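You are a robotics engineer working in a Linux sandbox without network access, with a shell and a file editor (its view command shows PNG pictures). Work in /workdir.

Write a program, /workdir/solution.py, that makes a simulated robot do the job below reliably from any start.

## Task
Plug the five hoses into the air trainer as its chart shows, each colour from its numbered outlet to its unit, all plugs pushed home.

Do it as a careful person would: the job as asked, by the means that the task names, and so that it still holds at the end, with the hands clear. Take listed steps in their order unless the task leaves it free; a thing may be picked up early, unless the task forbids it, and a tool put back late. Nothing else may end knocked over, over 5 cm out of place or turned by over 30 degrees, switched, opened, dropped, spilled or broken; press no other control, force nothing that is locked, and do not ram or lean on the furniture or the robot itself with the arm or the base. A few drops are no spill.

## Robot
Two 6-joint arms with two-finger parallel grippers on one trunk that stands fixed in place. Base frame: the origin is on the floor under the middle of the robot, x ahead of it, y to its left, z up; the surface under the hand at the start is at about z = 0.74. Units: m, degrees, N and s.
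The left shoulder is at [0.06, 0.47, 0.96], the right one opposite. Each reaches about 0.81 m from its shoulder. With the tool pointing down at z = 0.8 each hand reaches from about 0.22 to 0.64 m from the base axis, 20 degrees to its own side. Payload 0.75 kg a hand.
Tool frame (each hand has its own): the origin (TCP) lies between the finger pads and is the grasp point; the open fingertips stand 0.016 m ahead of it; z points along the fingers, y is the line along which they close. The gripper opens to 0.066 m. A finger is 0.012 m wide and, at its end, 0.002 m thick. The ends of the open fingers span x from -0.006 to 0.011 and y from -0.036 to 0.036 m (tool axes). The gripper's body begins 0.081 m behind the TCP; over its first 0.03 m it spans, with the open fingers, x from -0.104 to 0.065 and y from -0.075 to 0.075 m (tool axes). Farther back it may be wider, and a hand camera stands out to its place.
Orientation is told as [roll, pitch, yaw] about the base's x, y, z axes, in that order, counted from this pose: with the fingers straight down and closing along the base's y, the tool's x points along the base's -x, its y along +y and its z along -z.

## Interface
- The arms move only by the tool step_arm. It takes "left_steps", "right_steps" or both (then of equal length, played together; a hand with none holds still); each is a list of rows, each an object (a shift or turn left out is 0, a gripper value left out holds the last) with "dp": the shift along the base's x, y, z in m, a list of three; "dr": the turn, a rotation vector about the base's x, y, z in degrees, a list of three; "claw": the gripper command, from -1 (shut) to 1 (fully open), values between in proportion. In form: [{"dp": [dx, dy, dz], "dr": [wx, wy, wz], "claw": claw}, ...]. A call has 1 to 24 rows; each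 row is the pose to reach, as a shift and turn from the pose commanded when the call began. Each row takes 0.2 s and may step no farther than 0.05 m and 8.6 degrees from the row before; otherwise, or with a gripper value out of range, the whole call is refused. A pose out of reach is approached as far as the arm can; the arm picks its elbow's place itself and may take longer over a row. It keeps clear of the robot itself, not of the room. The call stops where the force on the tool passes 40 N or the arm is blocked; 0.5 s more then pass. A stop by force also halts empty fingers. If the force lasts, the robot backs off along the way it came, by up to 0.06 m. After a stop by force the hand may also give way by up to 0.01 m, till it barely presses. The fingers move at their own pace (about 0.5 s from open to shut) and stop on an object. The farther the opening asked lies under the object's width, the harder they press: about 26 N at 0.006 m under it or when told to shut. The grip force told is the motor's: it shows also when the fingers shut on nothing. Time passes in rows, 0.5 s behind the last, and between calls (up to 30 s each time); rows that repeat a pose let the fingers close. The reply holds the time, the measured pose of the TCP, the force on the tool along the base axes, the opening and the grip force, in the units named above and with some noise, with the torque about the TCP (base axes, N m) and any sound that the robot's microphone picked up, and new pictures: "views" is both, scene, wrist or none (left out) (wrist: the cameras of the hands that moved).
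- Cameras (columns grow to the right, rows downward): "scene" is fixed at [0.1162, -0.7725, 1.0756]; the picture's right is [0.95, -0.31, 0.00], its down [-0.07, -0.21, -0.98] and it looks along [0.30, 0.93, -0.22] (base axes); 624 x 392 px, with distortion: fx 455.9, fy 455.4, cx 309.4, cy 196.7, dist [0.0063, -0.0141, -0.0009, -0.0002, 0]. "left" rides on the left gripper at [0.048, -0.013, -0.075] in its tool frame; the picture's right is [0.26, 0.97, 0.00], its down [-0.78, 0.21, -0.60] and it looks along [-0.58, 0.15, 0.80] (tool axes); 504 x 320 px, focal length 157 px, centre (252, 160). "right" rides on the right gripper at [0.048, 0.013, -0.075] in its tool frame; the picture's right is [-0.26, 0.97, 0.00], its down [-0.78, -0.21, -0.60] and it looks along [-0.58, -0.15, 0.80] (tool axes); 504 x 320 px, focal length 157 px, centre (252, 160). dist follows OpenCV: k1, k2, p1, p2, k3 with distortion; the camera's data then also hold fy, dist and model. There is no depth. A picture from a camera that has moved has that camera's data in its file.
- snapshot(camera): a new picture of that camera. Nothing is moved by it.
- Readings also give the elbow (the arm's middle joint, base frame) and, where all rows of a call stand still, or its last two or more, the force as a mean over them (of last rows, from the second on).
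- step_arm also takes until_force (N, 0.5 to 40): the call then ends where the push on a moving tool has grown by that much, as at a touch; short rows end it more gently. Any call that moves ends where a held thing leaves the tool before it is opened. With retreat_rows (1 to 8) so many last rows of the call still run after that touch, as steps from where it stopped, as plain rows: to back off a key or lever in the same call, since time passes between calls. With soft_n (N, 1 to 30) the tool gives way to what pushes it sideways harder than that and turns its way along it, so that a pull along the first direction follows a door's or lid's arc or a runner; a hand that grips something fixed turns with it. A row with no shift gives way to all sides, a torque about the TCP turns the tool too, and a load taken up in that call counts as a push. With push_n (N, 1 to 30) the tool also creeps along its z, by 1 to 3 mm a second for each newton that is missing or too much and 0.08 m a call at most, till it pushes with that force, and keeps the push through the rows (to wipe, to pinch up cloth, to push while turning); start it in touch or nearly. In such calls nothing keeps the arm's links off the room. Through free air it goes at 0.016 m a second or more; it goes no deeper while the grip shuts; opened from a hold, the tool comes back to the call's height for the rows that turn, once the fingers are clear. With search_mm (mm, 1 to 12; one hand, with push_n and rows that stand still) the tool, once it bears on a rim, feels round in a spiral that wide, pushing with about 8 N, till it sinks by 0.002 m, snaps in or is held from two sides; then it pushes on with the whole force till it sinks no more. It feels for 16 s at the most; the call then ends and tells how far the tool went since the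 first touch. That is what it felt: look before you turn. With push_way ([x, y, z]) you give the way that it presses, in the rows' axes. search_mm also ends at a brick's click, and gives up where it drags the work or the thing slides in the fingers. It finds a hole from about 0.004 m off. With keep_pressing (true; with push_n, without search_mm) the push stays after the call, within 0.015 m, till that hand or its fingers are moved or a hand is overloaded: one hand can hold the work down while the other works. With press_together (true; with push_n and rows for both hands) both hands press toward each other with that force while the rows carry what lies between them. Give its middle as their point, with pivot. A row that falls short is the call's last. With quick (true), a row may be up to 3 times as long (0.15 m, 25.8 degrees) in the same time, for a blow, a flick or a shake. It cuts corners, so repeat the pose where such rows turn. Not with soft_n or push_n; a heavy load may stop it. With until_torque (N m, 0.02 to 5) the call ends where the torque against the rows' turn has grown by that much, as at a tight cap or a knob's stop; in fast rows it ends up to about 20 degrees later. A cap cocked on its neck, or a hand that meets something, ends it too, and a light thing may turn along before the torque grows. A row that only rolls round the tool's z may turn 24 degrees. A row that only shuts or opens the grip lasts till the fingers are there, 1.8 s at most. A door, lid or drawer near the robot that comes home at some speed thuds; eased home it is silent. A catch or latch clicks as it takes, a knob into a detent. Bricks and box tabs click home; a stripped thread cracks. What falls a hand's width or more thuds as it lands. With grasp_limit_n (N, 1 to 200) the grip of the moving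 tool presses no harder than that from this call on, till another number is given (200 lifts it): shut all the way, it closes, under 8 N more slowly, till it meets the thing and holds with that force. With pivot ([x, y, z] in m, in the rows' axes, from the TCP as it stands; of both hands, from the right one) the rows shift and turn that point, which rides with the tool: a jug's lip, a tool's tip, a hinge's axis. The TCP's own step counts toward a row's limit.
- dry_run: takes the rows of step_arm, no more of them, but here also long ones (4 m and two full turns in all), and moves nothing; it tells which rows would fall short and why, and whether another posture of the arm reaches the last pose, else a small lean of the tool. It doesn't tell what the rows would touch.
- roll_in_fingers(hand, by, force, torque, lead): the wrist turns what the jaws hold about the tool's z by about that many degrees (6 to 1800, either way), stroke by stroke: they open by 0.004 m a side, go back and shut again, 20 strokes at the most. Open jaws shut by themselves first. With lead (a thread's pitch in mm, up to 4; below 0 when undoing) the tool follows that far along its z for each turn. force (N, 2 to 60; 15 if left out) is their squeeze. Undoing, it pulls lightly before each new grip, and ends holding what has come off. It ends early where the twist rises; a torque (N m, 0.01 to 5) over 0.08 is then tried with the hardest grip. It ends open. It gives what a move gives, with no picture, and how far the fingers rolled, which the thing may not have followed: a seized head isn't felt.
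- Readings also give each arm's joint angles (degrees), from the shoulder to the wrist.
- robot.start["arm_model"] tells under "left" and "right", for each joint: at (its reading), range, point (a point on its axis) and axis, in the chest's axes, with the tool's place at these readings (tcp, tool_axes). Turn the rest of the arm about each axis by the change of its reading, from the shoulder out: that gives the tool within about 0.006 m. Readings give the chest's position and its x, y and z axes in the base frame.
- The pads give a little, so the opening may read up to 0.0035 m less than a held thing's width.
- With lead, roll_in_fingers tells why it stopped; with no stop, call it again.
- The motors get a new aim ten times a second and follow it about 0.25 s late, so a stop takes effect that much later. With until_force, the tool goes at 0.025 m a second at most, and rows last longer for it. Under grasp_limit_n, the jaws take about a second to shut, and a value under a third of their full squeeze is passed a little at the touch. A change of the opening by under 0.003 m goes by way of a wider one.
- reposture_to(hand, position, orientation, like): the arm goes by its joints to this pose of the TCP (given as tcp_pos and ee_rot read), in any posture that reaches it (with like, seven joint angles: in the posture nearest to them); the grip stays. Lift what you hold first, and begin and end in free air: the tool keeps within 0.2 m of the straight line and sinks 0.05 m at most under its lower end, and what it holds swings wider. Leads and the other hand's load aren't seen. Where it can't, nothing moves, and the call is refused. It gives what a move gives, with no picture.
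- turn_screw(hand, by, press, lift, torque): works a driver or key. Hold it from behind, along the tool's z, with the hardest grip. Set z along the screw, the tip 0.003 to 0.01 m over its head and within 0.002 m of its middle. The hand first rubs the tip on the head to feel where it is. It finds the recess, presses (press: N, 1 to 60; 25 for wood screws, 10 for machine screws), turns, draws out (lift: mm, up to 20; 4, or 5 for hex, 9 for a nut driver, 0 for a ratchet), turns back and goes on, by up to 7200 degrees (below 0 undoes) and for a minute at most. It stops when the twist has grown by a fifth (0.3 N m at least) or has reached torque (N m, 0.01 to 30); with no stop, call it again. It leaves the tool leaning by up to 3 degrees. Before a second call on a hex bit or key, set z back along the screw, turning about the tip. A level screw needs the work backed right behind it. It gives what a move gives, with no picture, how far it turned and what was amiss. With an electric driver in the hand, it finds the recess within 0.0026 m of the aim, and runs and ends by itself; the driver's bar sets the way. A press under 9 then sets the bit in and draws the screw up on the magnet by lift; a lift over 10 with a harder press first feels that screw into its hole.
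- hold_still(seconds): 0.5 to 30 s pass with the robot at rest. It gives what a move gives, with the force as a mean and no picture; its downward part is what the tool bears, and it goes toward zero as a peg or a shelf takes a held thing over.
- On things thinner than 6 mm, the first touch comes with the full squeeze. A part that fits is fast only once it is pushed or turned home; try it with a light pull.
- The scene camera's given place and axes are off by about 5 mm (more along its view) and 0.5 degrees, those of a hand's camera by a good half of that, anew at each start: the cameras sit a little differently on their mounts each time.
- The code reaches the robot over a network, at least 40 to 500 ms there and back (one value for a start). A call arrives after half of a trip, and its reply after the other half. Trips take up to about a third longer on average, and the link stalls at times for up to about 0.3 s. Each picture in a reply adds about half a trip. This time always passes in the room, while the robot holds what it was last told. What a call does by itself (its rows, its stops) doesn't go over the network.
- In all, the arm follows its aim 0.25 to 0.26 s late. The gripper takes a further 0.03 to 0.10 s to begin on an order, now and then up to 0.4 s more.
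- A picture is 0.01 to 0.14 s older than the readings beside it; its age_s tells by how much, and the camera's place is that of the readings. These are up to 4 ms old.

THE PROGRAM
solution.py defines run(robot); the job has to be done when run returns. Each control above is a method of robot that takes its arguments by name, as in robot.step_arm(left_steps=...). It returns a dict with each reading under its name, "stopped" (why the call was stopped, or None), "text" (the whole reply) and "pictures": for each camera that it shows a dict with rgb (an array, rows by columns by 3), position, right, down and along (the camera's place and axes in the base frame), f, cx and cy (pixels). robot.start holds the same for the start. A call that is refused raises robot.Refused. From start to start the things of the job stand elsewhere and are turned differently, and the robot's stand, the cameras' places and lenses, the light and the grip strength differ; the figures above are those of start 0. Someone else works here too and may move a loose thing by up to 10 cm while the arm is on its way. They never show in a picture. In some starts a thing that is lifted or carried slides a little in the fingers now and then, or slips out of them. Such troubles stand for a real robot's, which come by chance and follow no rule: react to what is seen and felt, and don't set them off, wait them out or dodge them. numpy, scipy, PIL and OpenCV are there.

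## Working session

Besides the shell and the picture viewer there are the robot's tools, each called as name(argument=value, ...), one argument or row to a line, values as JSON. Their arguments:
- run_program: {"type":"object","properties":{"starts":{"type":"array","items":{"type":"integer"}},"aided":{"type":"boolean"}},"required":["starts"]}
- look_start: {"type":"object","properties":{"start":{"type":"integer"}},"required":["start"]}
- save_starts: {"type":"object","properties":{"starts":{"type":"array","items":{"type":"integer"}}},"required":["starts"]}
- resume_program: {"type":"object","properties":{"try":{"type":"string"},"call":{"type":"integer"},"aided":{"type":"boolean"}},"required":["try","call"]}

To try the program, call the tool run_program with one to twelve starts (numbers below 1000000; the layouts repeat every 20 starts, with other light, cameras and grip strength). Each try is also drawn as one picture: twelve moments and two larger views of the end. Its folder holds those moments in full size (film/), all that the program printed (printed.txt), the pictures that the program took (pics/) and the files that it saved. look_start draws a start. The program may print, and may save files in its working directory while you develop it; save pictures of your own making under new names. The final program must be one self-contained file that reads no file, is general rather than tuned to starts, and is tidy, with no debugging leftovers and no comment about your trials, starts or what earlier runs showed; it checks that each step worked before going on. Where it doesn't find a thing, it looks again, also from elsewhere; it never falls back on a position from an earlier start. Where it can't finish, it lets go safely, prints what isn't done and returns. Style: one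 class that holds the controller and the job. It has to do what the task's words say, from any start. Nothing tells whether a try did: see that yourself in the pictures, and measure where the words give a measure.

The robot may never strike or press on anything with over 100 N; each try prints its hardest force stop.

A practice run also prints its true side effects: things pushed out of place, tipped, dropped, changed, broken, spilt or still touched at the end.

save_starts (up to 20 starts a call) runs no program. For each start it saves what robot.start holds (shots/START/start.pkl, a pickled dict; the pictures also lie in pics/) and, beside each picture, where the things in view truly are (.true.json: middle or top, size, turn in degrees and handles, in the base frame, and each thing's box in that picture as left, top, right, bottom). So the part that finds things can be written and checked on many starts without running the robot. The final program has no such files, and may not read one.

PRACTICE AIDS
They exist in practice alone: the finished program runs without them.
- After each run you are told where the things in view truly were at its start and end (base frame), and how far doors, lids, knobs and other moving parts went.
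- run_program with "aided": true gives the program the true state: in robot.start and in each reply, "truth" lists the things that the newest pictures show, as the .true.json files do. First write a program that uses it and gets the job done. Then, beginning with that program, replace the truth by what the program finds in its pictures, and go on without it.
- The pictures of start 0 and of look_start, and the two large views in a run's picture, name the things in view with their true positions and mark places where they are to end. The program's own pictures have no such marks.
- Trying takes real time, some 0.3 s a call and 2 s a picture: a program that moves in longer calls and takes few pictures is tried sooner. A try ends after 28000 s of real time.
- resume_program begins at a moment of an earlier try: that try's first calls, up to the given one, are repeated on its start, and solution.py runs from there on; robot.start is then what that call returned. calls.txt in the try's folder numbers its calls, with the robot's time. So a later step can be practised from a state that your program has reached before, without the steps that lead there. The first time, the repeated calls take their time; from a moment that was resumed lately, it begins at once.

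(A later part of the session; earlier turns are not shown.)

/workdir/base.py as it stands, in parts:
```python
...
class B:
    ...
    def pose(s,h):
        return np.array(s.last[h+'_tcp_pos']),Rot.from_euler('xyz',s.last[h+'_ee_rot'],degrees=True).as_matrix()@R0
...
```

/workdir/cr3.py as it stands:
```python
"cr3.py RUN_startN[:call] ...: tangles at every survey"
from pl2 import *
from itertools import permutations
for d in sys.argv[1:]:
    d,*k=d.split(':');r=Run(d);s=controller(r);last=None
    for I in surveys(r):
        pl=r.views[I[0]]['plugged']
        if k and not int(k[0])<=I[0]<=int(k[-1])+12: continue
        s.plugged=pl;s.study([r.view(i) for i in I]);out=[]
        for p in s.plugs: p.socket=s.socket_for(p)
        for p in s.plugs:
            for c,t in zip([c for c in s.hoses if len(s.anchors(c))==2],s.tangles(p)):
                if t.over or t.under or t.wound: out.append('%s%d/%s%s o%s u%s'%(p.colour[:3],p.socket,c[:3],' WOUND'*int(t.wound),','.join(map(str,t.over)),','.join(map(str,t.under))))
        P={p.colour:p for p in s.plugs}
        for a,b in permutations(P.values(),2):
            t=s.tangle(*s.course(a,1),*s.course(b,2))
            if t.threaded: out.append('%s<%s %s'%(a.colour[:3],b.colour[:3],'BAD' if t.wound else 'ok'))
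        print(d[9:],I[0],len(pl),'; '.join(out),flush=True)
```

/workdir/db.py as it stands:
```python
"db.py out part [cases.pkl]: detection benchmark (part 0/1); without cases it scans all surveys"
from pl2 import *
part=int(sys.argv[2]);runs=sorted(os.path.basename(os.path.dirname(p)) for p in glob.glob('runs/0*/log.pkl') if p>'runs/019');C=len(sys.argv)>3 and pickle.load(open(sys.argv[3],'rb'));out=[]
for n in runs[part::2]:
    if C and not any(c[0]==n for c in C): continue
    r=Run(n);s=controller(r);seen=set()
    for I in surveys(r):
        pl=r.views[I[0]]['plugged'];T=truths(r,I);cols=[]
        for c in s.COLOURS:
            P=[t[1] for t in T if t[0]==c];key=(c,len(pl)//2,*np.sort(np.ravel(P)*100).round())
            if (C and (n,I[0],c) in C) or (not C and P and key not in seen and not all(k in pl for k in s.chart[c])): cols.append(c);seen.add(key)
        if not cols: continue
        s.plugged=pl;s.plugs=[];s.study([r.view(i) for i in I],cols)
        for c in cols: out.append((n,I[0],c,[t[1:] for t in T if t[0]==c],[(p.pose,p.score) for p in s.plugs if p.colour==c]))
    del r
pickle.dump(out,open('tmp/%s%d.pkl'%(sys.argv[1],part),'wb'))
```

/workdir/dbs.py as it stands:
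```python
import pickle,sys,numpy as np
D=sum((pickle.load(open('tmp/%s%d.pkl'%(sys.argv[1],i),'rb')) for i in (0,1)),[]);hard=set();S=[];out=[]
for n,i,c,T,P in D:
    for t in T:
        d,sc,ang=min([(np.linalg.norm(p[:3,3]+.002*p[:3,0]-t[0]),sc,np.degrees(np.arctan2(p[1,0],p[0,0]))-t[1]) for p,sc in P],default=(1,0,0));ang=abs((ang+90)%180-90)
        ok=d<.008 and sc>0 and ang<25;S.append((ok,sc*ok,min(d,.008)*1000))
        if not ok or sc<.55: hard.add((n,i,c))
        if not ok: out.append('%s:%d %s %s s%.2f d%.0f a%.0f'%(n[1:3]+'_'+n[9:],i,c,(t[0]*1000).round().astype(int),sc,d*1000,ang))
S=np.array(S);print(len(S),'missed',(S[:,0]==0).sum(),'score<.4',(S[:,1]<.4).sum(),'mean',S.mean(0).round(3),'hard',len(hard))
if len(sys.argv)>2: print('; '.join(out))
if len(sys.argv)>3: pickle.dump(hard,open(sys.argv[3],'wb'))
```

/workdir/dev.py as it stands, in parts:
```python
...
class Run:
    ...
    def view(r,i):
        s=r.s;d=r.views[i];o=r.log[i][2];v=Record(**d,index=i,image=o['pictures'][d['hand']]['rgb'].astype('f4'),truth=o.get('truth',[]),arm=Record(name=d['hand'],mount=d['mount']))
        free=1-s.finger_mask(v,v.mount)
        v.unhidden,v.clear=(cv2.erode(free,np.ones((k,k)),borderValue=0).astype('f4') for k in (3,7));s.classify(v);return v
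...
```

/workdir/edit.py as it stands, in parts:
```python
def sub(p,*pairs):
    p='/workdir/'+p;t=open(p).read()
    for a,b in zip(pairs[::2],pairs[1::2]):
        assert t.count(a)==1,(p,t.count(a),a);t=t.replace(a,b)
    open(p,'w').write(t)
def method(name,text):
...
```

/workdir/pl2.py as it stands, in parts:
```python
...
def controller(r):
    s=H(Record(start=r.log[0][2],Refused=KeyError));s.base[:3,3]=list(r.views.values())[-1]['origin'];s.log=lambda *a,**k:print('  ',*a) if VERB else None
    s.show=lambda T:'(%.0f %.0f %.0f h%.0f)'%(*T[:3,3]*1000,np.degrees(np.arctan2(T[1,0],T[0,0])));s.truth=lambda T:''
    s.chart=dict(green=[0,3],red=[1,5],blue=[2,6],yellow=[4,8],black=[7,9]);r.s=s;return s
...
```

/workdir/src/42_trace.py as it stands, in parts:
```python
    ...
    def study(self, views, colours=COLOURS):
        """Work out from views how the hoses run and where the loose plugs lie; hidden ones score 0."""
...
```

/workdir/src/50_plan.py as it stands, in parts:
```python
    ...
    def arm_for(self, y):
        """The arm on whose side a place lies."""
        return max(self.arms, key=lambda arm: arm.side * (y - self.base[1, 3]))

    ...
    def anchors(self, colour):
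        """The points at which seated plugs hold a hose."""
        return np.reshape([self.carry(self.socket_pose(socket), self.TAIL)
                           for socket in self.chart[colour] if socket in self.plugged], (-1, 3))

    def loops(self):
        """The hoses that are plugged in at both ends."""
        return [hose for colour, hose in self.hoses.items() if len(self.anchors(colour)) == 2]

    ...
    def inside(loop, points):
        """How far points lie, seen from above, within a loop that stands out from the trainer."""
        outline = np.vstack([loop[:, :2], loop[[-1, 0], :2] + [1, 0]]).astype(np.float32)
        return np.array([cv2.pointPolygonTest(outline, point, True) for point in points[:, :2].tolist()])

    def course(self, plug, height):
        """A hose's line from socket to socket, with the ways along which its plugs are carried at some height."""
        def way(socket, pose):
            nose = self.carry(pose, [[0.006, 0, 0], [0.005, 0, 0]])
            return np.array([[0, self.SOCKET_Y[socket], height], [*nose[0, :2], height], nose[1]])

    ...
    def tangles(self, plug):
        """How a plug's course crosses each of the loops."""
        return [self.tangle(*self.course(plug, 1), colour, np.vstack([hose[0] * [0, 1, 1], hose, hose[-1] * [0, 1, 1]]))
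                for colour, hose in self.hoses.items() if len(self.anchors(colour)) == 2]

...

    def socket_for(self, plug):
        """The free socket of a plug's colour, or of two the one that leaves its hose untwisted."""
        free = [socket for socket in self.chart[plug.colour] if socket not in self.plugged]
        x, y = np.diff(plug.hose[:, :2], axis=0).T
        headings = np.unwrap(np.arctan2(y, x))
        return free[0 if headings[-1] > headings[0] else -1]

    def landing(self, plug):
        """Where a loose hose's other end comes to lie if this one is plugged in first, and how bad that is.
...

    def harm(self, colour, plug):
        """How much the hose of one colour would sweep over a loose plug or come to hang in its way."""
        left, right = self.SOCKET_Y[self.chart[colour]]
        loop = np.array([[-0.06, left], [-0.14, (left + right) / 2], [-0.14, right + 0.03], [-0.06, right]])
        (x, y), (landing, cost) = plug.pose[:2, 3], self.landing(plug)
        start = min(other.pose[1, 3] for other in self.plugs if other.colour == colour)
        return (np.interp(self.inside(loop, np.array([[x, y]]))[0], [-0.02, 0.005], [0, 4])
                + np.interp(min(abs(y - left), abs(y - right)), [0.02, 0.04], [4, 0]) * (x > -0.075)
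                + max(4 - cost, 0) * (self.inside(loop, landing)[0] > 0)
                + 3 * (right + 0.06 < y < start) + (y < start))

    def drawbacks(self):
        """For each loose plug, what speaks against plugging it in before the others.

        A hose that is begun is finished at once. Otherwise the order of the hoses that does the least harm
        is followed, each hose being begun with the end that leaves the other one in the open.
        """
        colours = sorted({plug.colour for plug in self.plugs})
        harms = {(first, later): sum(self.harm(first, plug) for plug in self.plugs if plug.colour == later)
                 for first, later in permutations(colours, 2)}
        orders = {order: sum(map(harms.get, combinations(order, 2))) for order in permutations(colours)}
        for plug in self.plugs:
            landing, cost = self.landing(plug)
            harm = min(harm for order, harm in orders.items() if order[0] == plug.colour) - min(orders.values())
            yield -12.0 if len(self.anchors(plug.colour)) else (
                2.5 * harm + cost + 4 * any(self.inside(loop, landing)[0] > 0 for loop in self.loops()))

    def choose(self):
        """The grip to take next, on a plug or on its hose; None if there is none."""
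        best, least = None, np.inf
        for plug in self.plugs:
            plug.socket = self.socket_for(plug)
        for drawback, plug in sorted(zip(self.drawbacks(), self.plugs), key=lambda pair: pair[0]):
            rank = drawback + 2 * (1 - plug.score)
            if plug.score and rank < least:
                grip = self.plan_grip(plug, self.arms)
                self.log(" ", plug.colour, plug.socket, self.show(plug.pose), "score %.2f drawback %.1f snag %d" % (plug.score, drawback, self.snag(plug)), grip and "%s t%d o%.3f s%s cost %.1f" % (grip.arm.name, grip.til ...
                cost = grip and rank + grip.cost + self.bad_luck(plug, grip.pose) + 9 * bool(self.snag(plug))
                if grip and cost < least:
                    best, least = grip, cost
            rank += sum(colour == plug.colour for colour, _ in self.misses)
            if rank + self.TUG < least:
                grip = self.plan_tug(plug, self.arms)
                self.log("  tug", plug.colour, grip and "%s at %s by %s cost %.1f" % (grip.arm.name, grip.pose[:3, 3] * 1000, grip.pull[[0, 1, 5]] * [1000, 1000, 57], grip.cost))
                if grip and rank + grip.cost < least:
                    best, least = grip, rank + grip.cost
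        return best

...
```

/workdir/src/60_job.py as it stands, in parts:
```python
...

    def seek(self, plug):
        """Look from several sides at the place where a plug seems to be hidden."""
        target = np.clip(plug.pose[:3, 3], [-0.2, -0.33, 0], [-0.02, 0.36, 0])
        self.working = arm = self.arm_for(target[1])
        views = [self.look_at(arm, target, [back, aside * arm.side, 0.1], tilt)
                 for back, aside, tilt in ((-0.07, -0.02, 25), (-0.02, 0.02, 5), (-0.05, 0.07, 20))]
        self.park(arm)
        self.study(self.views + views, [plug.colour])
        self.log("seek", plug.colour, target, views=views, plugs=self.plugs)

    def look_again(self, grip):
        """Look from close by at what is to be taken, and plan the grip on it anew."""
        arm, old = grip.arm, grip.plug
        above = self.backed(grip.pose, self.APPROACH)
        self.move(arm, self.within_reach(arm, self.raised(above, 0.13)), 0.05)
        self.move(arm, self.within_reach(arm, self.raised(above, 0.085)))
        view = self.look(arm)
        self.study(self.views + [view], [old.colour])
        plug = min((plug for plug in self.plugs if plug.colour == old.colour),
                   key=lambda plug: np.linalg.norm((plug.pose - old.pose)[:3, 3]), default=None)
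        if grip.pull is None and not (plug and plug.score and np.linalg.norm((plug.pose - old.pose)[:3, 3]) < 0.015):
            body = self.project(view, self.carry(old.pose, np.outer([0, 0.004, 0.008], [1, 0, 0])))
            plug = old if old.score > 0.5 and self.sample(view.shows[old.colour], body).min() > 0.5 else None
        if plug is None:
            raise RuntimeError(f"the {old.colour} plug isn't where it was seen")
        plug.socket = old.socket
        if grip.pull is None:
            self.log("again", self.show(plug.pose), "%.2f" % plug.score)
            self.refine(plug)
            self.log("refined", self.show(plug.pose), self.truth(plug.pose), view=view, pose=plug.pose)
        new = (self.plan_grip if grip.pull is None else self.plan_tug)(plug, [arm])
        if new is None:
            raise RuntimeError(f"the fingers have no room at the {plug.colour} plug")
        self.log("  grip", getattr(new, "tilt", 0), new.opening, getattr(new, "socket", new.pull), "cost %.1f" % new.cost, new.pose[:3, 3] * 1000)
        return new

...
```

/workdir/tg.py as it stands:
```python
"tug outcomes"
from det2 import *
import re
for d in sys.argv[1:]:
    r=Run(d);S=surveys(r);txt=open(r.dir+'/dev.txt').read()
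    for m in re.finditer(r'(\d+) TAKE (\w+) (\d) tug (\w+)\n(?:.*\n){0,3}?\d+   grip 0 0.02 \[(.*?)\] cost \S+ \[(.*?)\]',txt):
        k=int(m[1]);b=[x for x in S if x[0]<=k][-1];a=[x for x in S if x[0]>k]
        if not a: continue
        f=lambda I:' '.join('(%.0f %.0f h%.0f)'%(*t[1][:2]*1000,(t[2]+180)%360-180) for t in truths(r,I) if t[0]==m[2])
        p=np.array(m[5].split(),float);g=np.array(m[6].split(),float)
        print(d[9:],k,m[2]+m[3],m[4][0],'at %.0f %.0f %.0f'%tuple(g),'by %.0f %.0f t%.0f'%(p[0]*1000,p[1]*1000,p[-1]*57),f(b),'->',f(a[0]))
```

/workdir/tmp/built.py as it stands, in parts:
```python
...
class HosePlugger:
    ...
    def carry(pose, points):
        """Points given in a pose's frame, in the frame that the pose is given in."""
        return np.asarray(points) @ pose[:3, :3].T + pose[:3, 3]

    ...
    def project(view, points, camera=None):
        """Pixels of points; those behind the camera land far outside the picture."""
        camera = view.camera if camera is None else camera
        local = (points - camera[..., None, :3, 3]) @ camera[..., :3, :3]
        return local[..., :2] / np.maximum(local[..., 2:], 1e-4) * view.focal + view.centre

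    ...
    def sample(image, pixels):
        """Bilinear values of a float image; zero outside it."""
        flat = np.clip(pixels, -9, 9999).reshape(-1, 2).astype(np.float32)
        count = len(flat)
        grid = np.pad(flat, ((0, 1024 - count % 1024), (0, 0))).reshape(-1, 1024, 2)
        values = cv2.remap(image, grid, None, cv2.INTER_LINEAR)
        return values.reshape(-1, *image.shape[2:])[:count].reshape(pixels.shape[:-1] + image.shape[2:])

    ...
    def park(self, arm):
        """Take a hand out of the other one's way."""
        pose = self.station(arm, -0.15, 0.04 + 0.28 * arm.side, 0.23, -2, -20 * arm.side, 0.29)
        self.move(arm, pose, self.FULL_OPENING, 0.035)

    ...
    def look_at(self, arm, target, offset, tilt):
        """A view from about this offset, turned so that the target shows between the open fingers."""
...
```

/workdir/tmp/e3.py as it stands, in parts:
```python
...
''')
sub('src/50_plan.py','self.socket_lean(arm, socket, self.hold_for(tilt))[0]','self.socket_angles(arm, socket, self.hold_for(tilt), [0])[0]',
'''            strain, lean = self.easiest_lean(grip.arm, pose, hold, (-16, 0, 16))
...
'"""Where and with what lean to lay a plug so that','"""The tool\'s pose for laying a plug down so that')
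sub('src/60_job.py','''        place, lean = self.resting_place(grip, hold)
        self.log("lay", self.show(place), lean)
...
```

```bash
cd /workdir; cat > tmp/e4.py <<'EOF'
import sys;sys.path.insert(0,'/workdir')
from edit import *
method('socket_for','''
    def assign_socket(self, plug):
        """Of two free sockets give a plug the one that leaves its hose untwisted, unless that knots it to a loop."""
        free = [socket for socket in self.chart[plug.colour] if socket not in self.plugged]
        x, y, _ = np.diff(plug.hose, axis=0).T
        headings = np.unwrap(np.arctan2(y, x))
        plug.socket = free[0 if headings[-1] > headings[0] else -1]
        if any(tangle.wound and tangle.threaded for tangle in self.tangles(plug)):
            self.log("  swap", plug.colour, plug.socket, free)
            plug.socket = free[0] + free[-1] - plug.socket
''')
method('harm','''
    def harm(self, colour, plug):
        """How much the hose of one colour, going first, would sweep over a loose plug or come to hang in its way."""
        left, right = self.SOCKET_Y[self.chart[colour]]
        loop = np.array([[-0.06, left], [-0.14, (left + right) / 2], [-0.14, right + 0.03], [-0.06, right]])
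        (x, y), (landing, cost) = plug.pose[:2, 3], self.landing(plug)
        first = min((other for other in self.plugs if other.colour == colour), key=lambda other: other.pose[1, 3])
        start, tangle = first.pose[1, 3], self.tangle(*self.course(first, 1), *self.course(plug, 2))
        return (np.interp(self.inside(loop, np.array([[x, y]]))[0], [-0.02, 0.005], [0, 4])
                + np.interp(min(abs(y - left), abs(y - right)), [0.02, 0.04], [4, 0]) * (x > -0.075)
                + max(4 - cost, 0) * (self.inside(loop, landing)[0] > 0)
                + 3 * (right + 0.06 < y < start) + (y < start) + 6 * (tangle.wound and tangle.threaded))
''')
sub('src/50_plan.py','            plug.socket = self.socket_for(plug)\n','            self.assign_socket(plug)\n',
'''            yield -12.0 if len(self.anchors(plug.colour)) else (
                2.5 * harm + cost + 4 * any(self.inside(loop, landing)[0] > 0 for loop in self.loops()))
''','''            cost += 4 * any(self.inside(loop, landing)[0] > 0 for loop in self.loops())
            cost += 5 * any(tangle.threaded and tangle.under < tangle.over for tangle in self.tangles(plug))
            yield -12.0 if len(self.anchors(plug.colour)) else 2.5 * harm + cost
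''')
sub('src/60_job.py','''        plug = min((plug for plug in self.plugs if plug.colour == old.colour),
                   key=lambda plug: np.linalg.norm((plug.pose - old.pose)[:3, 3]), default=None)
        if grip.pull is None and not (plug and plug.score and np.linalg.norm((plug.pose - old.pose)[:3, 3]) < 0.015):
            body = self.project(view, self.carry(old.pose, np.outer([0, 0.004, 0.008], [1, 0, 0])))
            plug = old if old.score > 0.5 and self.sample(view.shows[old.colour], body).min() > 0.5 else None
        if plug is None:
            raise RuntimeError(f"the {old.colour} plug isn't where it was seen")
        plug.socket = old.socket
        if grip.pull is None:
''','''        plug = min((plug for plug in self.plugs if plug.colour == old.colour),
                   key=lambda plug: np.linalg.norm((plug.pose - old.pose)[:3, 3]))
        plug.socket = old.socket
        if grip.pull is None:
            if not plug.score or np.linalg.norm((plug.pose - old.pose)[:3, 3]) > 0.015:
                plug, body = old, self.project(view, self.carry(old.pose, np.outer([0, 0.004, 0.008], [1, 0, 0])))
                if self.sample(view.shows[old.colour] + view.covers[old.colour], body).mean() < 0.5:
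                    raise RuntimeError(f"the {old.colour} plug isn't where it was seen")
''')
method('seek','''
    def seek(self, plug):
        """Look from several sides at the place where a plug seems to be hidden."""
        target = np.clip(plug.pose[:3, 3], [-0.28, -0.33, 0], [-0.02, 0.36, 0])
        self.working = arm = self.arm_for(target[1])
        tilts = np.array([25, 5, 20]) + 250 * min(target[0] + 0.17, 0)
        views = [self.look_at(arm, target, [-0.0025 * (tilt + 2), aside * arm.side, 0.1], tilt)
                 for tilt, aside in zip(tilts, (-0.02, 0.02, 0.07))]
        self.park(arm)
        self.study(self.views + views, [plug.colour])
        self.log("seek", plug.colour, target, views=views, plugs=self.plugs)
''')
sub('cr3.py','p.socket=s.socket_for(p)','s.assign_socket(p)','s=controller(r);','s=controller(r);s.log=lambda *a,**k:print(*a,end=";") if "swap" in a[0] else 0;')
EOF
python tmp/e4.py; sleep 120; cat tmp/db_all.txt; ps aux | grep db.py | head -3; python dbs.py all v
```

```text
agent    21538  0.0  0.0   4320  2588 ?        S    04:15   0:00 grep db.py
1138 missed 46 score<.4 75 mean [0.96  0.716 2.175] hard 128
19_12:229 yellow [-105  -30    8] s0.00 d20 a24; 19_7:433 green [-130   89    7] s0.44 d23 a17; 19_7:484 green [-130   87    8] s0.62 d25 a16; 20_1:506 yellow [-245   -9   12] s0.83 d3 a35; 20_18:527 red [-126  -31    8] s0.00 d10 a3; 20_4:338 blue [-65 -26  11] s0.00 d10 a3; 20_4:378 blue [-14 -37  48] s0.00 d63 a39; 20_4:378 blue [-71 -27  10] s0.00 d11 a5; 20_4:415 blue [-157   45    8] s0.81 d122 a54; 20_4:486 blue [-156   45    8] s0.81 d122 a52; 20_4:579 blue [-156   42   10] s0.80 d125 a51; 20_4:627 red [-60  87   8] s0.00 d12 a18; 20_4:627 blue [-157   45    8] s0.76 d128 a52; 20_4:739 blue [-193   29    8] s0.78 d124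 a55; 21_20:669 red [-122  109    8] s0.00 d13 a11; 21_20:707 red [-134  112    8] s0.00 d15 a17; 21_22:262 yellow [-101  -22    7] s0.00 d14 a17; 21_22:491 green [-71 152   8] s0.69 d207 a19; 21_22:567 green [-77 154   8] s0.77 d203 a12; 21_22:620 green [-77 154   8] s0.73 d203 a11; 21_22:659 green [-69  93   8] s0.73 d191 a4; 21_22:693 green [-272   92   10] s0.48 d10 a22; 21_22:729 green [-134   73   23] s0.00 d1000 a0; 21_22:729 green [-307  182    7] s0.00 d1000 a0; 21_24:537 blue [-66  11  10] s0.00 d16 a23; 21_24:583 blue [-68  -8  14] s0.00 d18 a37; 21_37:223 blue [-62   1  14] s0.00 d11 a12; 19_2:147 yellow [-101  -22    7] s0.00 d14 a15; 19_2:262 yellow [-101  -22    7] s0.00 d16 a19; 19_2:322 green [-92  98  11] s0.53 d1 a48; 19_2:354 green [-83  98  10] s0.00 d23 a44; 19_2:422 green [-77 105   8] s0.00 d325 a41; 19_2:422 yellow [-110  -33    8] s0.00 d15 a16; 19_6:243 yellow [-113  -20    8] s0.78 d54 a1; 20_10:445 red [-165  255    8] s0.42 d22 a20; 20_17:281 black [ -63 -156    8] s0.00 d12 a17; 20_17:535 black [ -63 -156    8] s0.00 d11 a14; 20_17:596 black [ -61 -144    8] s0.00 d14 a18; 21_21:90 black [-57 -61  26] s0.00 d27 a22; 21_33:200 black [ -90 -133    8] s0.00 d214 a14; 21_33:444 blue [-261  -22 -206] s0.74 d255 a90; 21_33:444 blue [-143  -17   19] s0.74 d1 a63; 21_33:505 blue [-320  -35  -41] s0.00 d48 a80; 21_38:656 red [-25 -28   9] s0.00 d8 a5; 21_38:695 red [-81  40   8] s0.68 d57 a18; 21_38:968 red [-17   4  48] s0.50 d9 a10
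```

```bash
cd /workdir; while pgrep -f db.py >/dev/null; do sleep 5; done; python dbs.py all v
```

```text
1138 missed 24 score<.4 38 mean [0.979 0.769 1.774] hard 61
19_12:229 yellow [-105  -30    8] s0.00 d20 a24; 20_1:506 yellow [-245   -9   12] s0.84 d3 a36; 20_18:527 red [-126  -31    8] s0.00 d13 a10; 20_4:338 blue [-65 -26  11] s0.00 d14 a1; 20_4:378 blue [-14 -37  48] s0.37 d69 a46; 20_4:415 blue [-157   45    8] s0.84 d122 a54; 20_4:486 blue [-156   45    8] s0.83 d122 a51; 20_4:579 blue [-156   42   10] s0.81 d125 a51; 20_4:627 blue [-95 -66   9] s0.77 d127 a51; 20_4:739 blue [-193   29    8] s0.84 d124 a55; 21_22:693 green [-272   92   10] s0.50 d10 a21; 21_22:729 green [-307  182    7] s0.00 d47 a11; 21_24:537 blue [-66  11  10] s0.00 d13 a21; 19_2:322 green [-92  98  11] s0.74 d1 a48; 19_2:354 green [-83  98  10] s0.47 d2 a27; 19_2:422 green [-77 105   8] s0.00 d7 a7; 19_6:243 yellow [-113  -20    8] s0.79 d54 a2; 20_10:445 red [-165  255    8] s0.60 d22 a10; 21_33:444 blue [-261  -22 -206] s0.80 d254 a84; 21_33:444 blue [-143  -17   19] s0.80 d1 a57; 21_33:505 blue [-320  -35  -41] s0.00 d48 a80; 21_38:656 red [-25 -28   9] s0.00 d8 a5; 21_38:695 red [-81  40   8] s0.68 d57 a18; 21_38:968 red [-17   4  48] s0.51 d9 a9
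```

```bash
cd /workdir; (python cr3.py 021_start22 021_start33 019_start14 020_start10 > tmp/a.txt 2>&1 & sleep 2; python cr3.py 021_start24 021_start37 021_start38:400:700 019_start2 019_start13 > tmp/b.txt 2>&1; wait); cat tmp/a.txt tmp/b.txt | awk 'NF>3' | cut -c1-210
```

```text
22 36 0 gre<blu BAD; blu<gre ok
22 91 1 gre<blu BAD; blu<gre ok
22 162 2 gre<blu BAD; blu<gre ok
22 213 3 gre<blu BAD; blu<gre ok
  swap green 0 [0, 3];  swap green 3 [0, 3];22 262 4 gre3/blu o29 u36; gre0/blu o18 u11
  swap green 0 [0, 3];  swap green 3 [0, 3];22 327 5 gre3/blu o29 u37; gre0/blu o18 u10; yel4/bla o28 u
  swap green 3 [0, 3];  swap green 0 [0, 3];22 387 6 gre0/blu o23 u15; gre3/blu o23 u31
  swap green 3 [0, 3];  swap green 0 [0, 3];22 421 6 gre0/blu o18 u13; gre3/blu o28 u33
  swap green 3 [0, 3];  swap green 0 [0, 3];22 453 6 gre0/blu o19 u13; gre3/blu o27 u33
22 491 6 gre3/blu o27 u44; gre0/blu o17 u1
22 513 6 gre3/blu o27 u44; gre0/blu o17 u1
22 567 7 red1/blu o40 u; red1/yel o25 u; gre3/blu o27 u45; gre0/blu o18 u1
22 620 8 gre3/red WOUND o u33; gre3/blu o29 u46; gre0/red WOUND o u14; gre0/blu o18 u1
22 659 8 gre3/red o u8; gre3/blu o10 u; gre0/red o u42; gre0/blu o40 u
22 693 8 gre0/red WOUND o u4; gre0/blu o8 u; gre3/red WOUND o u46; gre3/blu o42 u
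22 729 8 gre3/red o u1; gre0/red o u46
22 745 8 gre3/red o u1; gre0/red o u46
22 761 8 gre3/red o u1; gre0/red o u46
33 36 0 blu<yel ok; yel<blu BAD; yel<bla ok; bla<yel BAD
33 91 1 blu<yel ok; yel<blu BAD; yel<bla ok; bla<yel ok
33 147 2 blu2/yel o30 u35,47; blu6/yel o17 u1,12; bla9/yel o45 u39; bla7/yel o3 u9
33 200 3 blu2/yel o30 u36,47; blu6/yel o17 u1,11; bla7/yel o u1
33 243 3 blu2/yel o29 u34,46; blu6/yel o17 u1,12
33 299 4 blu2/yel o30 u35,47; blu6/yel o17 u1,12
33 353 5 blu2/yel o30 u34,47; blu6/yel o17 u1,13
33 405 6 blu2/yel o30 u35,47; blu6/yel o17 u1,12
33 505 7 blu2/yel o34 u
33 546 7 blu2/yel o23 u
33 588 7 blu2/yel o24 u
33 695 9 red1/blu o38 u8,9; red1/yel o25 u
14 36 0 gre<blu BAD; blu<gre ok
14 90 1 gre<blu BAD; blu<gre ok
14 165 2 gre<blu BAD; blu<gre ok
14 213 3 yel4/bla o20,21,31 u; gre<blu BAD; blu<gre ok
14 264 4 gre<blu BAD; blu<gre ok
14 314 5 blu2/yel o24 u; gre<blu BAD; blu<gre ok
  swap green 0 [0, 3];  swap green 3 [0, 3];14 364 6 gre3/blu o22 u38; gre0/blu o25 u9
  swap green 3 [0, 3];  swap green 0 [0, 3];14 414 7 red1/blu o37 u; red1/yel o30 u; gre0/blu o31 u13; gre3/blu o15 u33
  swap green 3 [0, 3];  swap green 0 [0, 3];14 464 8 gre0/red o u9,18,38,42; gre0/blu o28 u15; gre3/red o u4,8,28,37; gre3/blu o18 u31
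14 518 9 gre0/red o u44; gre0/blu o37 u
10 36 0 blu<yel ok; yel<blu BAD
10 86 1 blu<yel ok; yel<blu BAD
10 139 2 yel8/blu o39 u33; yel4/blu o8 u14
10 194 3 yel8/blu o u33
10 232 3 yel8/blu o u34
10 344 5 bla9/yel o35 u
10 581 9 red1/blu o38 u; red1/yel o31 u
24 36 0 blu<yel BAD; yel<blu ok
24 85 1 blu<yel BAD; yel<blu ok
24 158 2 blu<yel BAD; yel<blu ok
24 209 3 yel4/bla o26 u; blu<yel BAD; yel<blu ok
  swap blue 6 [2, 6];  swap blue 2 [2, 6];24 259 4 blu2/yel o25 u15; blu6/yel o21 u31
  swap blue 6 [2, 6];  swap blue 2 [2, 6];24 311 5 blu2/yel o25 u15; blu6/yel o23 u33
  swap blue 6 [2, 6];  swap blue 2 [2, 6];24 366 6 blu2/yel o24 u15; blu6/yel o21 u30
  swap blue 6 [2, 6];  swap blue 2 [2, 6];24 421 7 red1/yel o24 u; blu2/yel o25 u15; blu6/yel o22 u32
  swap blue 6 [2, 6];  swap blue 2 [2, 6];24 470 8 blu2/yel o25 u15; blu6/yel o21 u31
  swap blue 6 [2, 6];  swap blue 2 [2, 6];24 504 8 blu2/yel o25 u18; blu6/yel o22 u29
24 537 8 blu2/yel o39 u; blu6/yel o7 u
24 583 8 blu2/red o u4; blu2/yel o44 u; blu6/red o u44; blu6/yel o4 u
24 640 9 blu6/red o u38; blu6/gre o32 u; blu6/yel o3 u
37 36 0 gre<blu ok; blu<gre BAD
37 67 0 gre<blu ok; blu<gre BAD
37 118 1 gre<blu ok; blu<gre BAD
37 175 2 gre<blu ok; blu<gre BAD
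37 223 3 blu6/yel o u1,47; blu2/yel o u1,48; gre<blu ok; blu<gre ok
37 273 4 blu2/gre o5 u13; blu6/gre o42 u34
37 327 5 blu6/gre o41 u34; blu2/gre o5 u12; bla9/yel o29 u
37 362 5 blu6/gre o40 u33; blu2/gre o6 u13; bla9/yel o29 u
37 418 6 blu6/gre o42 u34; blu2/gre o5 u13
37 469 7 blu2/yel o19,24,27 u
37 568 9 red1/blu o39 u; red1/yel o26 u
38 444 7 gre0/blu o39 u28,34
38 502 8 red1/gre WOUND o u45; red5/gre WOUND o u2
  swap red 1 [1];38 656 9 red1/blu WOUND o32 u2; red1/yel WOUND o37 u10
38 695 9 red1/blu o10,35 u; red1/yel o1,44 u
2 36 0 gre<blu BAD; blu<gre ok
2 89 1 gre<blu BAD; blu<gre ok
  swap green 3 [0, 3];  swap green 0 [0, 3];2 147 2 gre0/blu o22 u15; gre3/blu o24 u31; yel8/blu o u48; yel4/blu o u1
  swap green 0 [0, 3];  swap green 3 [0, 3];2 215 3 red1/blu o36 u; gre3/blu o31 u38; gre0/blu o16 u9; yel8/blu o u46; yel4/blu o u1
  swap green 3 [0, 3];  swap green 0 [0, 3];2 262 4 gre0/blu o22 u15; gre3/blu o24 u31
  swap green 0 [0];2 322 5 gre0/red o4,38 u; gre0/blu WOUND o5,30,35,39 u15; yel8/blu o u48; yel4/blu o u1
  swap green 0 [0];2 354 5 gre0/red WOUND o33 u5; gre0/blu o7,26,34 u3,28; yel8/blu o u48; yel4/blu o u1
  swap green 0 [0];2 422 6 gre0/red WOUND o34 u5; gre0/blu WOUND o7,11,26,36 u1,30
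  swap green 0 [0];2 467 6 gre0/red WOUND o35 u5; gre0/blu WOUND o6,11,25,37 u1,30
  swap green 0 [0];2 524 7 gre0/red o7,35 u; gre0/blu WOUND o8,22,24,36 u31
2 666 8 bla7/yel o6 u; bla9/yel o41 u
2 721 9 bla7/yel o2 u
13 36 0 blu<yel ok; yel<blu BAD; yel<bla ok; bla<yel BAD
13 83 1 blu<yel ok; yel<blu BAD; yel<bla BAD; bla<yel BAD
13 136 2 yel4/bla o33 u37,47; yel8/bla o15 u1,11; blu<yel ok; yel<blu BAD
13 190 3 yel4/bla o33 u38,48; yel8/bla o15 u1,10; blu<yel ok; yel<blu BAD
13 243 4 yel4/bla o31 u38,47; yel8/bla o17 u1,10; blu<yel ok; yel<blu BAD
13 297 5 yel4/bla o31 u38,47; yel8/bla o17 u1,10; blu<yel ok; yel<blu ok
13 346 6 yel4/bla o31 u37,47; yel8/bla o17 u1,11
13 417 7 yel8/blu o35 u; yel8/bla o10 u
13 440 7 yel8/blu o34 u; yel8/bla o10 u
13 546 9 red1/blu o39 u; red1/yel o24 u
```

```bash
cd /workdir; V=1 python pl2.py 021 22:387:14 24:259:14 24:470:14 2>&1 | cut -c1-200
```

```text
     swap green 0 [0, 3]
     swap green 3 [0, 3]
     green 3 (-217 147 9 h150) score 0.93 drawback 4.0 snag 0 left t26 o0.030 s3 cost 0.4
22:387:14 5.8s 0.2s ('green', 3, 'left', 'cost 0.4', 3, '(-217 147 9 h150)', False)
     swap blue 2 [2, 6]
     swap blue 6 [2, 6]
     green 3 (-70 162 8 h-11) score 0.83 drawback 0.0 snag 0 left t26 o0.030 s3 cost 0.1
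24:259:14 7.5s 0.1s ('green', 3, 'left', 'cost 0.1', 3, '(-70 162 8 h-11)', False)
     swap blue 6 [2, 6]
     swap blue 2 [2, 6]
     blue 2 (-234 17 9 h161) score 0.93 drawback 5.0 snag 0 left t26 o0.030 s2 cost 2.0
24:470:14 3.7s 0.3s ('blue', 2, 'left', 'cost 2.0', 2, '(-234 17 9 h161)', False)
```

View /workdir/tmp/m.png

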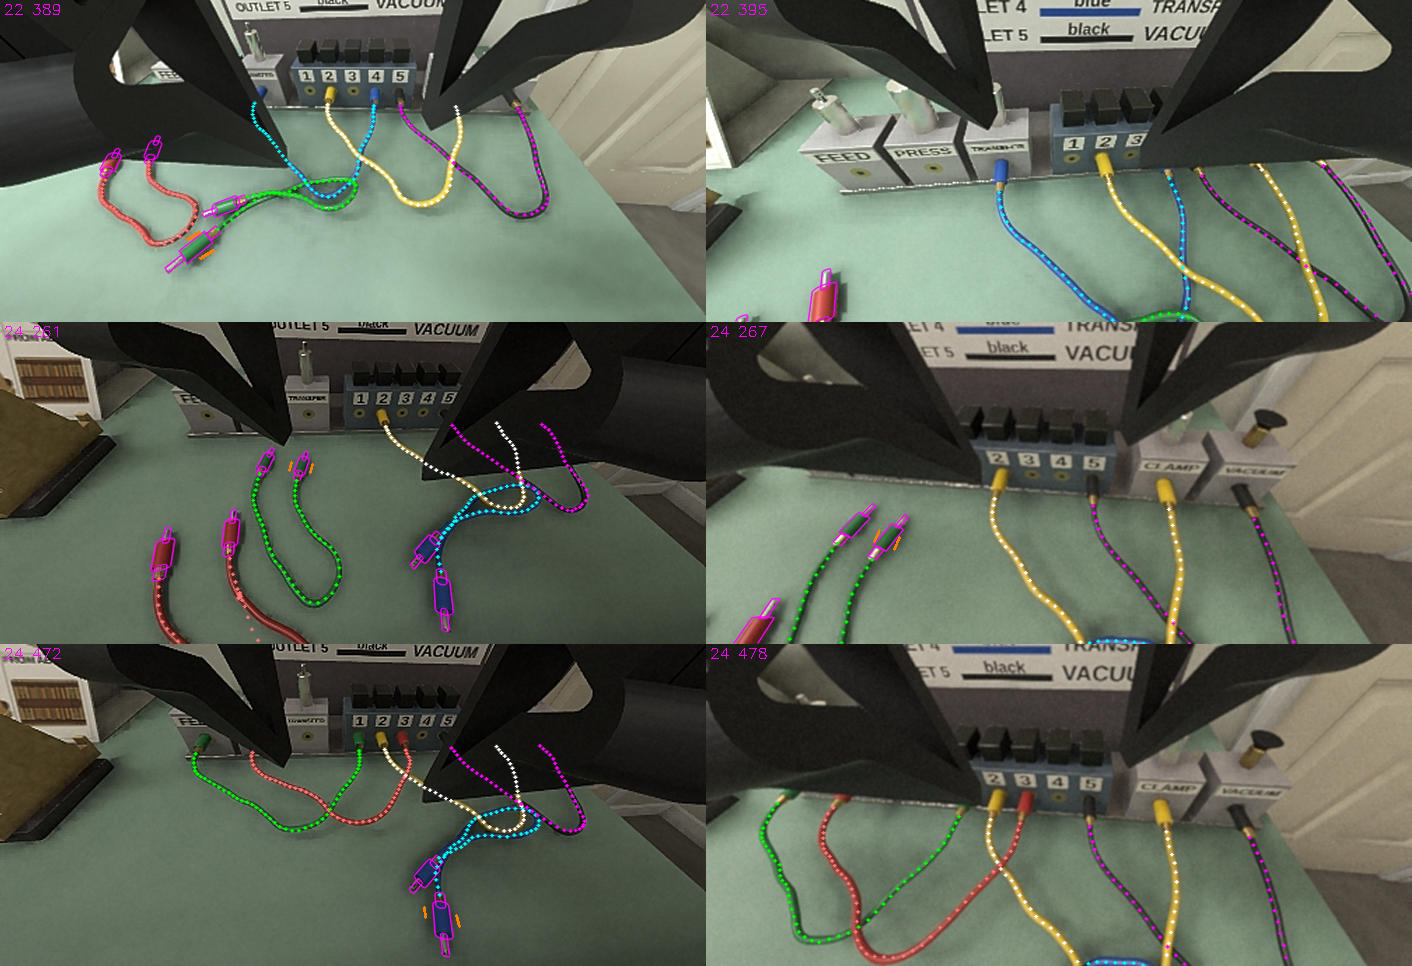

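```bash
cd /workdir; cat > tmp/e5.py <<'EOF'
import sys;sys.path.insert(0,'/workdir')
from edit import *
sub('src/50_plan.py','''            cost += 5 * any(tangle.threaded and tangle.under < tangle.over for tangle in self.tangles(plug))
''','''            for tangle in self.tangles(plug):
                if tangle.threaded:
                    cost = 10 * (tangle.under[0] < tangle.over[0])
''','''each hose being begun with the end that leaves the other one in the open.
''','''each hose being begun with the end that leaves the other one in the open or, if it is threaded
        through a loop, with the end that lies on top.
''')
EOF
python tmp/e5.py; V=1 python pl2.py 021 20:600:1 23:190:1 23:490:1 27:575:1 31:340:1 33:200:1 38:502:1 38:656:1 24:470 2>&1 | cut -c1-160
```

```text
     doubt red (-142 108 8 h57) 0.49 fit 0.64 free 0.66 [-0.16  0.08  0.  ]
     red 1 (-142 108 8 h57) score 0.49 drawback -12.0 snag 0 left t33 o0.030 s1 cost 12.8
     tug red right at [-161.66   13.98   21.25] by [-40.    0.   28.5] cost 7.1
20:600:1 3.5s 0.9s ('red', 1, 'right', 'cost 7.1', 'tug', '(-142 108 8 h57)', array([-0.04,  0.  ,  0.5 ]))
     doubt yellow (-136 -42 8 h52) 0.42 fit 0.48 free 0.48 [-0.16 -0.07  0.  ]
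     yellow 4 (-136 -42 8 h52) score 0.42 drawback -12.0 snag 0 right t20 o0.030 s4 cost 0.6
23:190:1 8.7s 0.2s ('yellow', 4, 'right', 'cost 0.6', 4, '(-136 -42 8 h52)', False)
     red 5 (-147 269 8 h-7) score 0.81 drawback 0.0 snag 0 left t26 o0.030 sNone cost 4.0
23:490:1 3.8s 0.3s ('red', 5, 'left', 'cost 4.0', None, '(-147 269 8 h-7)', False)
     red 5 (-74 274 8 h-10) score 0.78 drawback 0.0 snag 1 left t33 o0.030 sNone cost 5.3
     tug red left at [-121.05  282.15   16.67] by [-70.   0.   0.] cost 6.8
27:575:1 4.0s 0.5s ('red', 5, 'left', 'cost 6.8', 'tug', '(-74 274 8 h-10)', array([-0.07,  0.  ,  0.  ]))
     green 0 (-83 146 8 h10) score 0.64 drawback 0.0 snag 0 left t33 o0.030 s0 cost 12.2
     tug green left at [-178.75  171.89   15.12] by [-49.5  49.5   0. ] cost 8.8
     green 3 (-55 179 10 h40) score 0.80 drawback 4.0 snag 0 left t26 o0.021 s3 cost 3.2
31:340:1 5.6s 0.6s ('green', 3, 'left', 'cost 3.2', 3, '(-55 179 10 h40)', False)
     doubt blue (-76 8 8 h27) 0.48 fit 0.47 free 0.49 [-0.1  -0.01  0.  ]
     doubt black (-91 -134 9 h37) 0.48 fit 0.39 free 0.46 [-0.23 -0.31  0.07]
     black 7 (-91 -134 9 h37) score 0.48 drawback -12.0 snag 0 right t20 o0.030 s7 cost 12.3
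     tug black right at [-122.24 -158.16   16.3 ] by [-92.39 -38.27  28.5 ] cost 8.2
33:200:1 9.0s 0.7s ('black', 7, 'right', 'cost 8.2', 'tug', '(-91 -134 9 h37)', array([-0.09, -0.04,  0.5 ]))
     red 5 (-71 237 8 h11) score 0.66 drawback 0.0 snag 2 left t20 o0.021 s5 cost 3.7
     tug red left at [-177.85  195.44   15.12] by [-49.75 120.1    0.  ] cost 9.0
38:502:1 3.9s 0.4s ('red', 5, 'left', 'cost 9.0', 'tug', '(-71 237 8 h11)', array([-0.05,  0.12,  0.  ]))
     doubt red (-22 6 59 h26) 0.33 fit 0.37 free 0.53 [-0.06 -0.03  0.01]
     swap red 1 [1]
     tug red right at [-172.96  -66.22   37.94] by [-38.27  92.39  57.  ] cost 17.2
38:656:1 3.2s 0.7s ('red', 1, 'right', 'cost 17.2', 'tug', '(-35 -27 11 h11)', array([-0.04,  0.09,  1.  ]))
     swap blue 6 [2, 6]
     swap blue 2 [2, 6]
     blue 6 (-193 16 8 h124) score 0.65 drawback 0.0 snag 0 right t20 o0.030 s6 cost 9.7
     tug blue right at [-164.89  -49.05   32.28] by [15.31 36.96  0.  ] cost 7.2
24:470 3.9s 0.6s ('blue', 6, 'right', 'cost 7.2', 'tug', '(-193 16 8 h124)', array([0.02, 0.04, 0.  ]))
```

View /workdir/tmp/m.png

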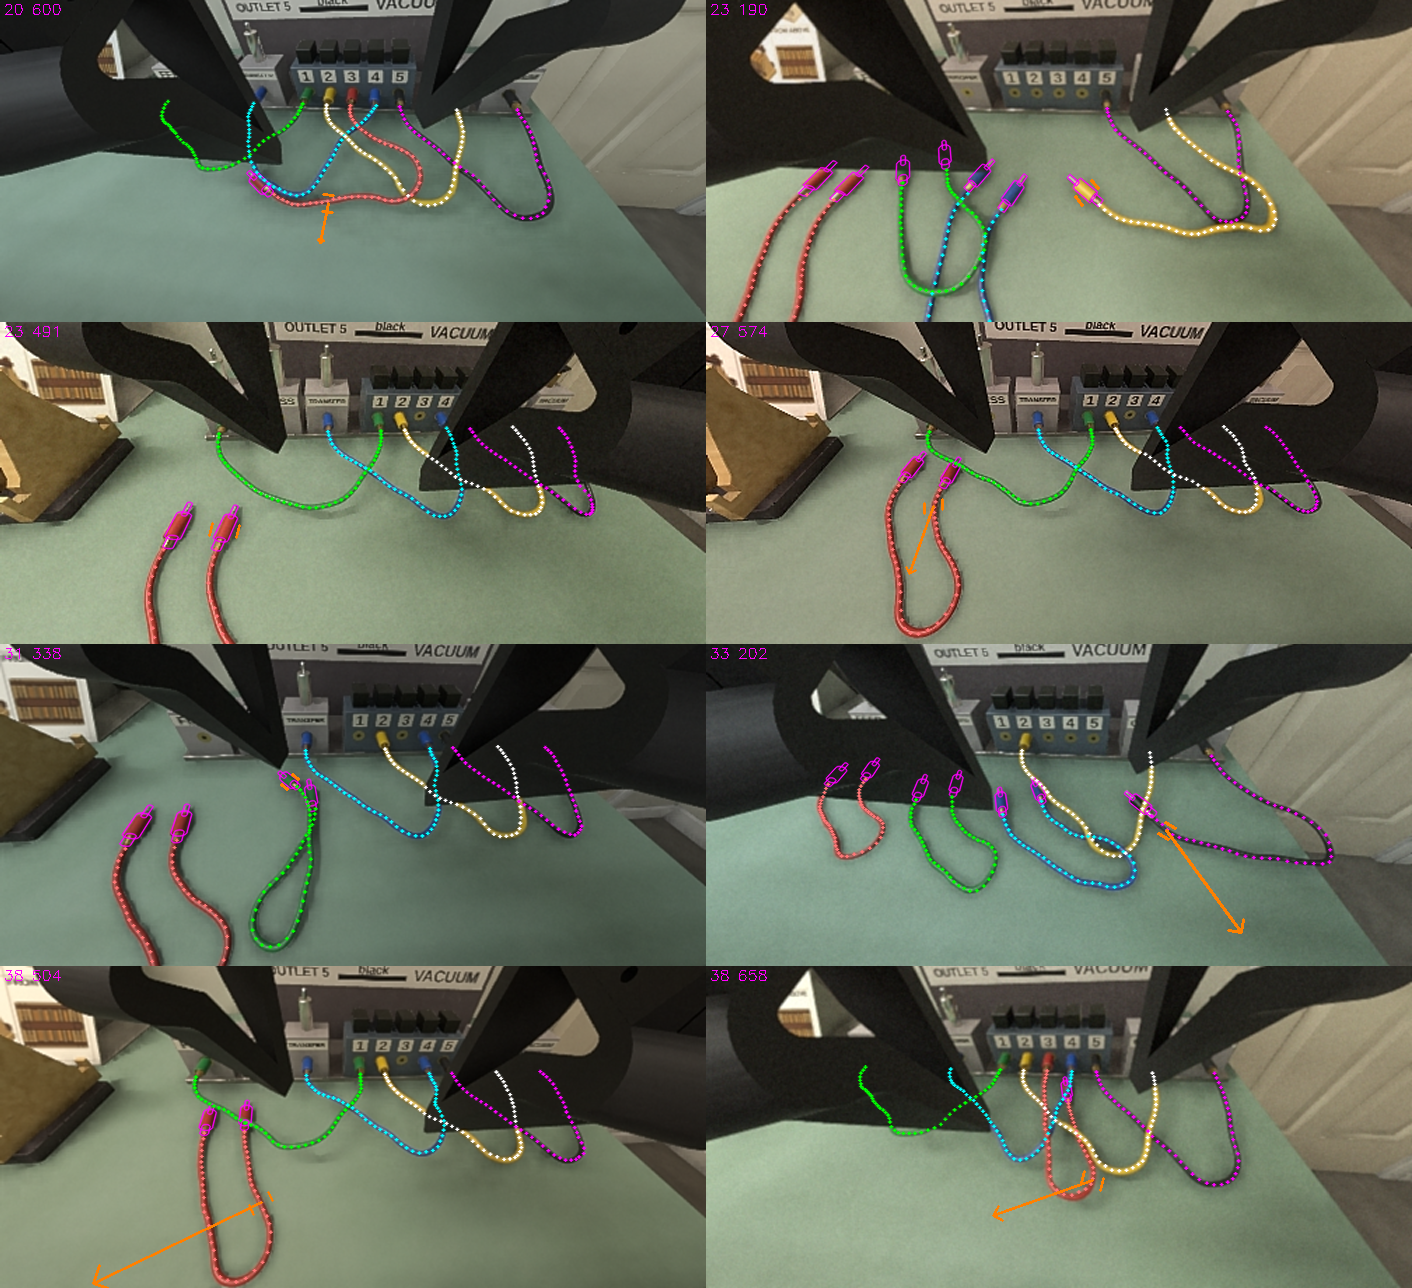

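```bash
cd /workdir; python tg.py 021_start20 021_start21 021_start23 021_start24 021_start27 021_start31 021_start33 021_start38 020_start17 020_start18 2>&1 | cut -c1-170 | grep -v "^23 [56][0-9][0-9]"
```

```text
20 619 red1 r at -160 8 23 by -20 40 t28 (-141 109 h58) -> (-146 111 h62)
20 651 red1 r at -163 22 18 by -50 50 t0 (-146 111 h62) -> (-122 109 h53)
20 690 red1 r at -153 -12 28 by -20 40 t28 (-122 109 h53) -> (-134 112 h57)
20 728 red1 r at -157 -34 31 by -50 50 t0 (-134 112 h57) -> (-134 112 h54)
20 768 red1 r at -166 -46 32 by -20 40 t28 (-134 112 h54) -> (-179 121 h68)
21 224 black9 r at -84 -181 17 by -100 0 t-57 (-20 -213 h-37) -> (-163 -246 h-95)
23 209 yellow4 r at -159 -69 17 by -30 30 t28 (-136 -40 h50) -> (-149 -25 h60)
23 720 red5 l at -214 254 18 by -0 -40 t0 (-199 298 h-14) (-219 252 h-12) -> (-200 297 h-14) (-218 250 h-12)
24 484 blue2 l at -167 -35 28 by -50 50 t-57 (-237 18 h-14) (-194 18 h-55) -> (-233 51 h-23) (-202 35 h-70)
24 518 blue2 l at -189 -2 28 by -30 60 t-57 (-233 51 h-23) (-202 35 h-70) -> (-66 11 h-122) (-186 90 h-113)
27 586 red5 l at -121 282 16 by -90 -40 t0 (-61 327 h-13) (-73 274 h-13) -> (-149 292 h-11) (-165 240 h-11)
31 350 green0 l at -177 169 17 by -70 0 t-57 (-54 179 h-138) (-82 145 h-174) -> (-165 88 h175) (-211 79 h134)
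33 222 black7 r at -129 -171 17 by -100 0 t28 (-90 -133 h35) -> (-195 -133 h80)
33 426 blue6 r at -195 -92 17 by -70 70 t57 (-98 58 h20) (-75 7 h21) -> (-261 -22 h91) (-143 -17 h-116)
33 526 blue2 l at -262 -36 36 by 50 120 t-57 (-320 -35 h89) -> (-183 78 h70)
38 516 red5 l at -180 194 16 by -60 30 t57 (-75 284 h9) (-70 237 h12) -> (-215 349 h49) (-205 332 h64)
38 548 red5 l at -221 298 22 by -30 -30 t-57 (-215 349 h49) (-205 332 h64) -> (-222 338 h14) (-214 275 h6)
38 677 red1 r at -173 -67 43 by -40 90 t57 (-25 -28 h6) -> (-59 6 h-31) (-81 40 h-13)
17 104 green3 l at -85 211 17 by -90 40 t0 (-21 187 h-35) -> (-131 153 h-81)
17 617 black7 r at -97 -163 17 by -40 -40 t0 (-61 -144 h24) -> (-86 -117 h40)
17 655 black7 r at -120 -153 17 by -70 -30 t0 (-86 -117 h40) -> (-182 -138 h75)
18 548 red1 l at -143 62 16 by -50 110 t0 (-126 -31 h-88) (-167 -30 h-80) -> (-155 84 h-80) (-191 78 h-69)
18 635 red1 l at -82 36 16 by -60 0 t0 (-24 28 h-16) -> (-96 118 h53)
```

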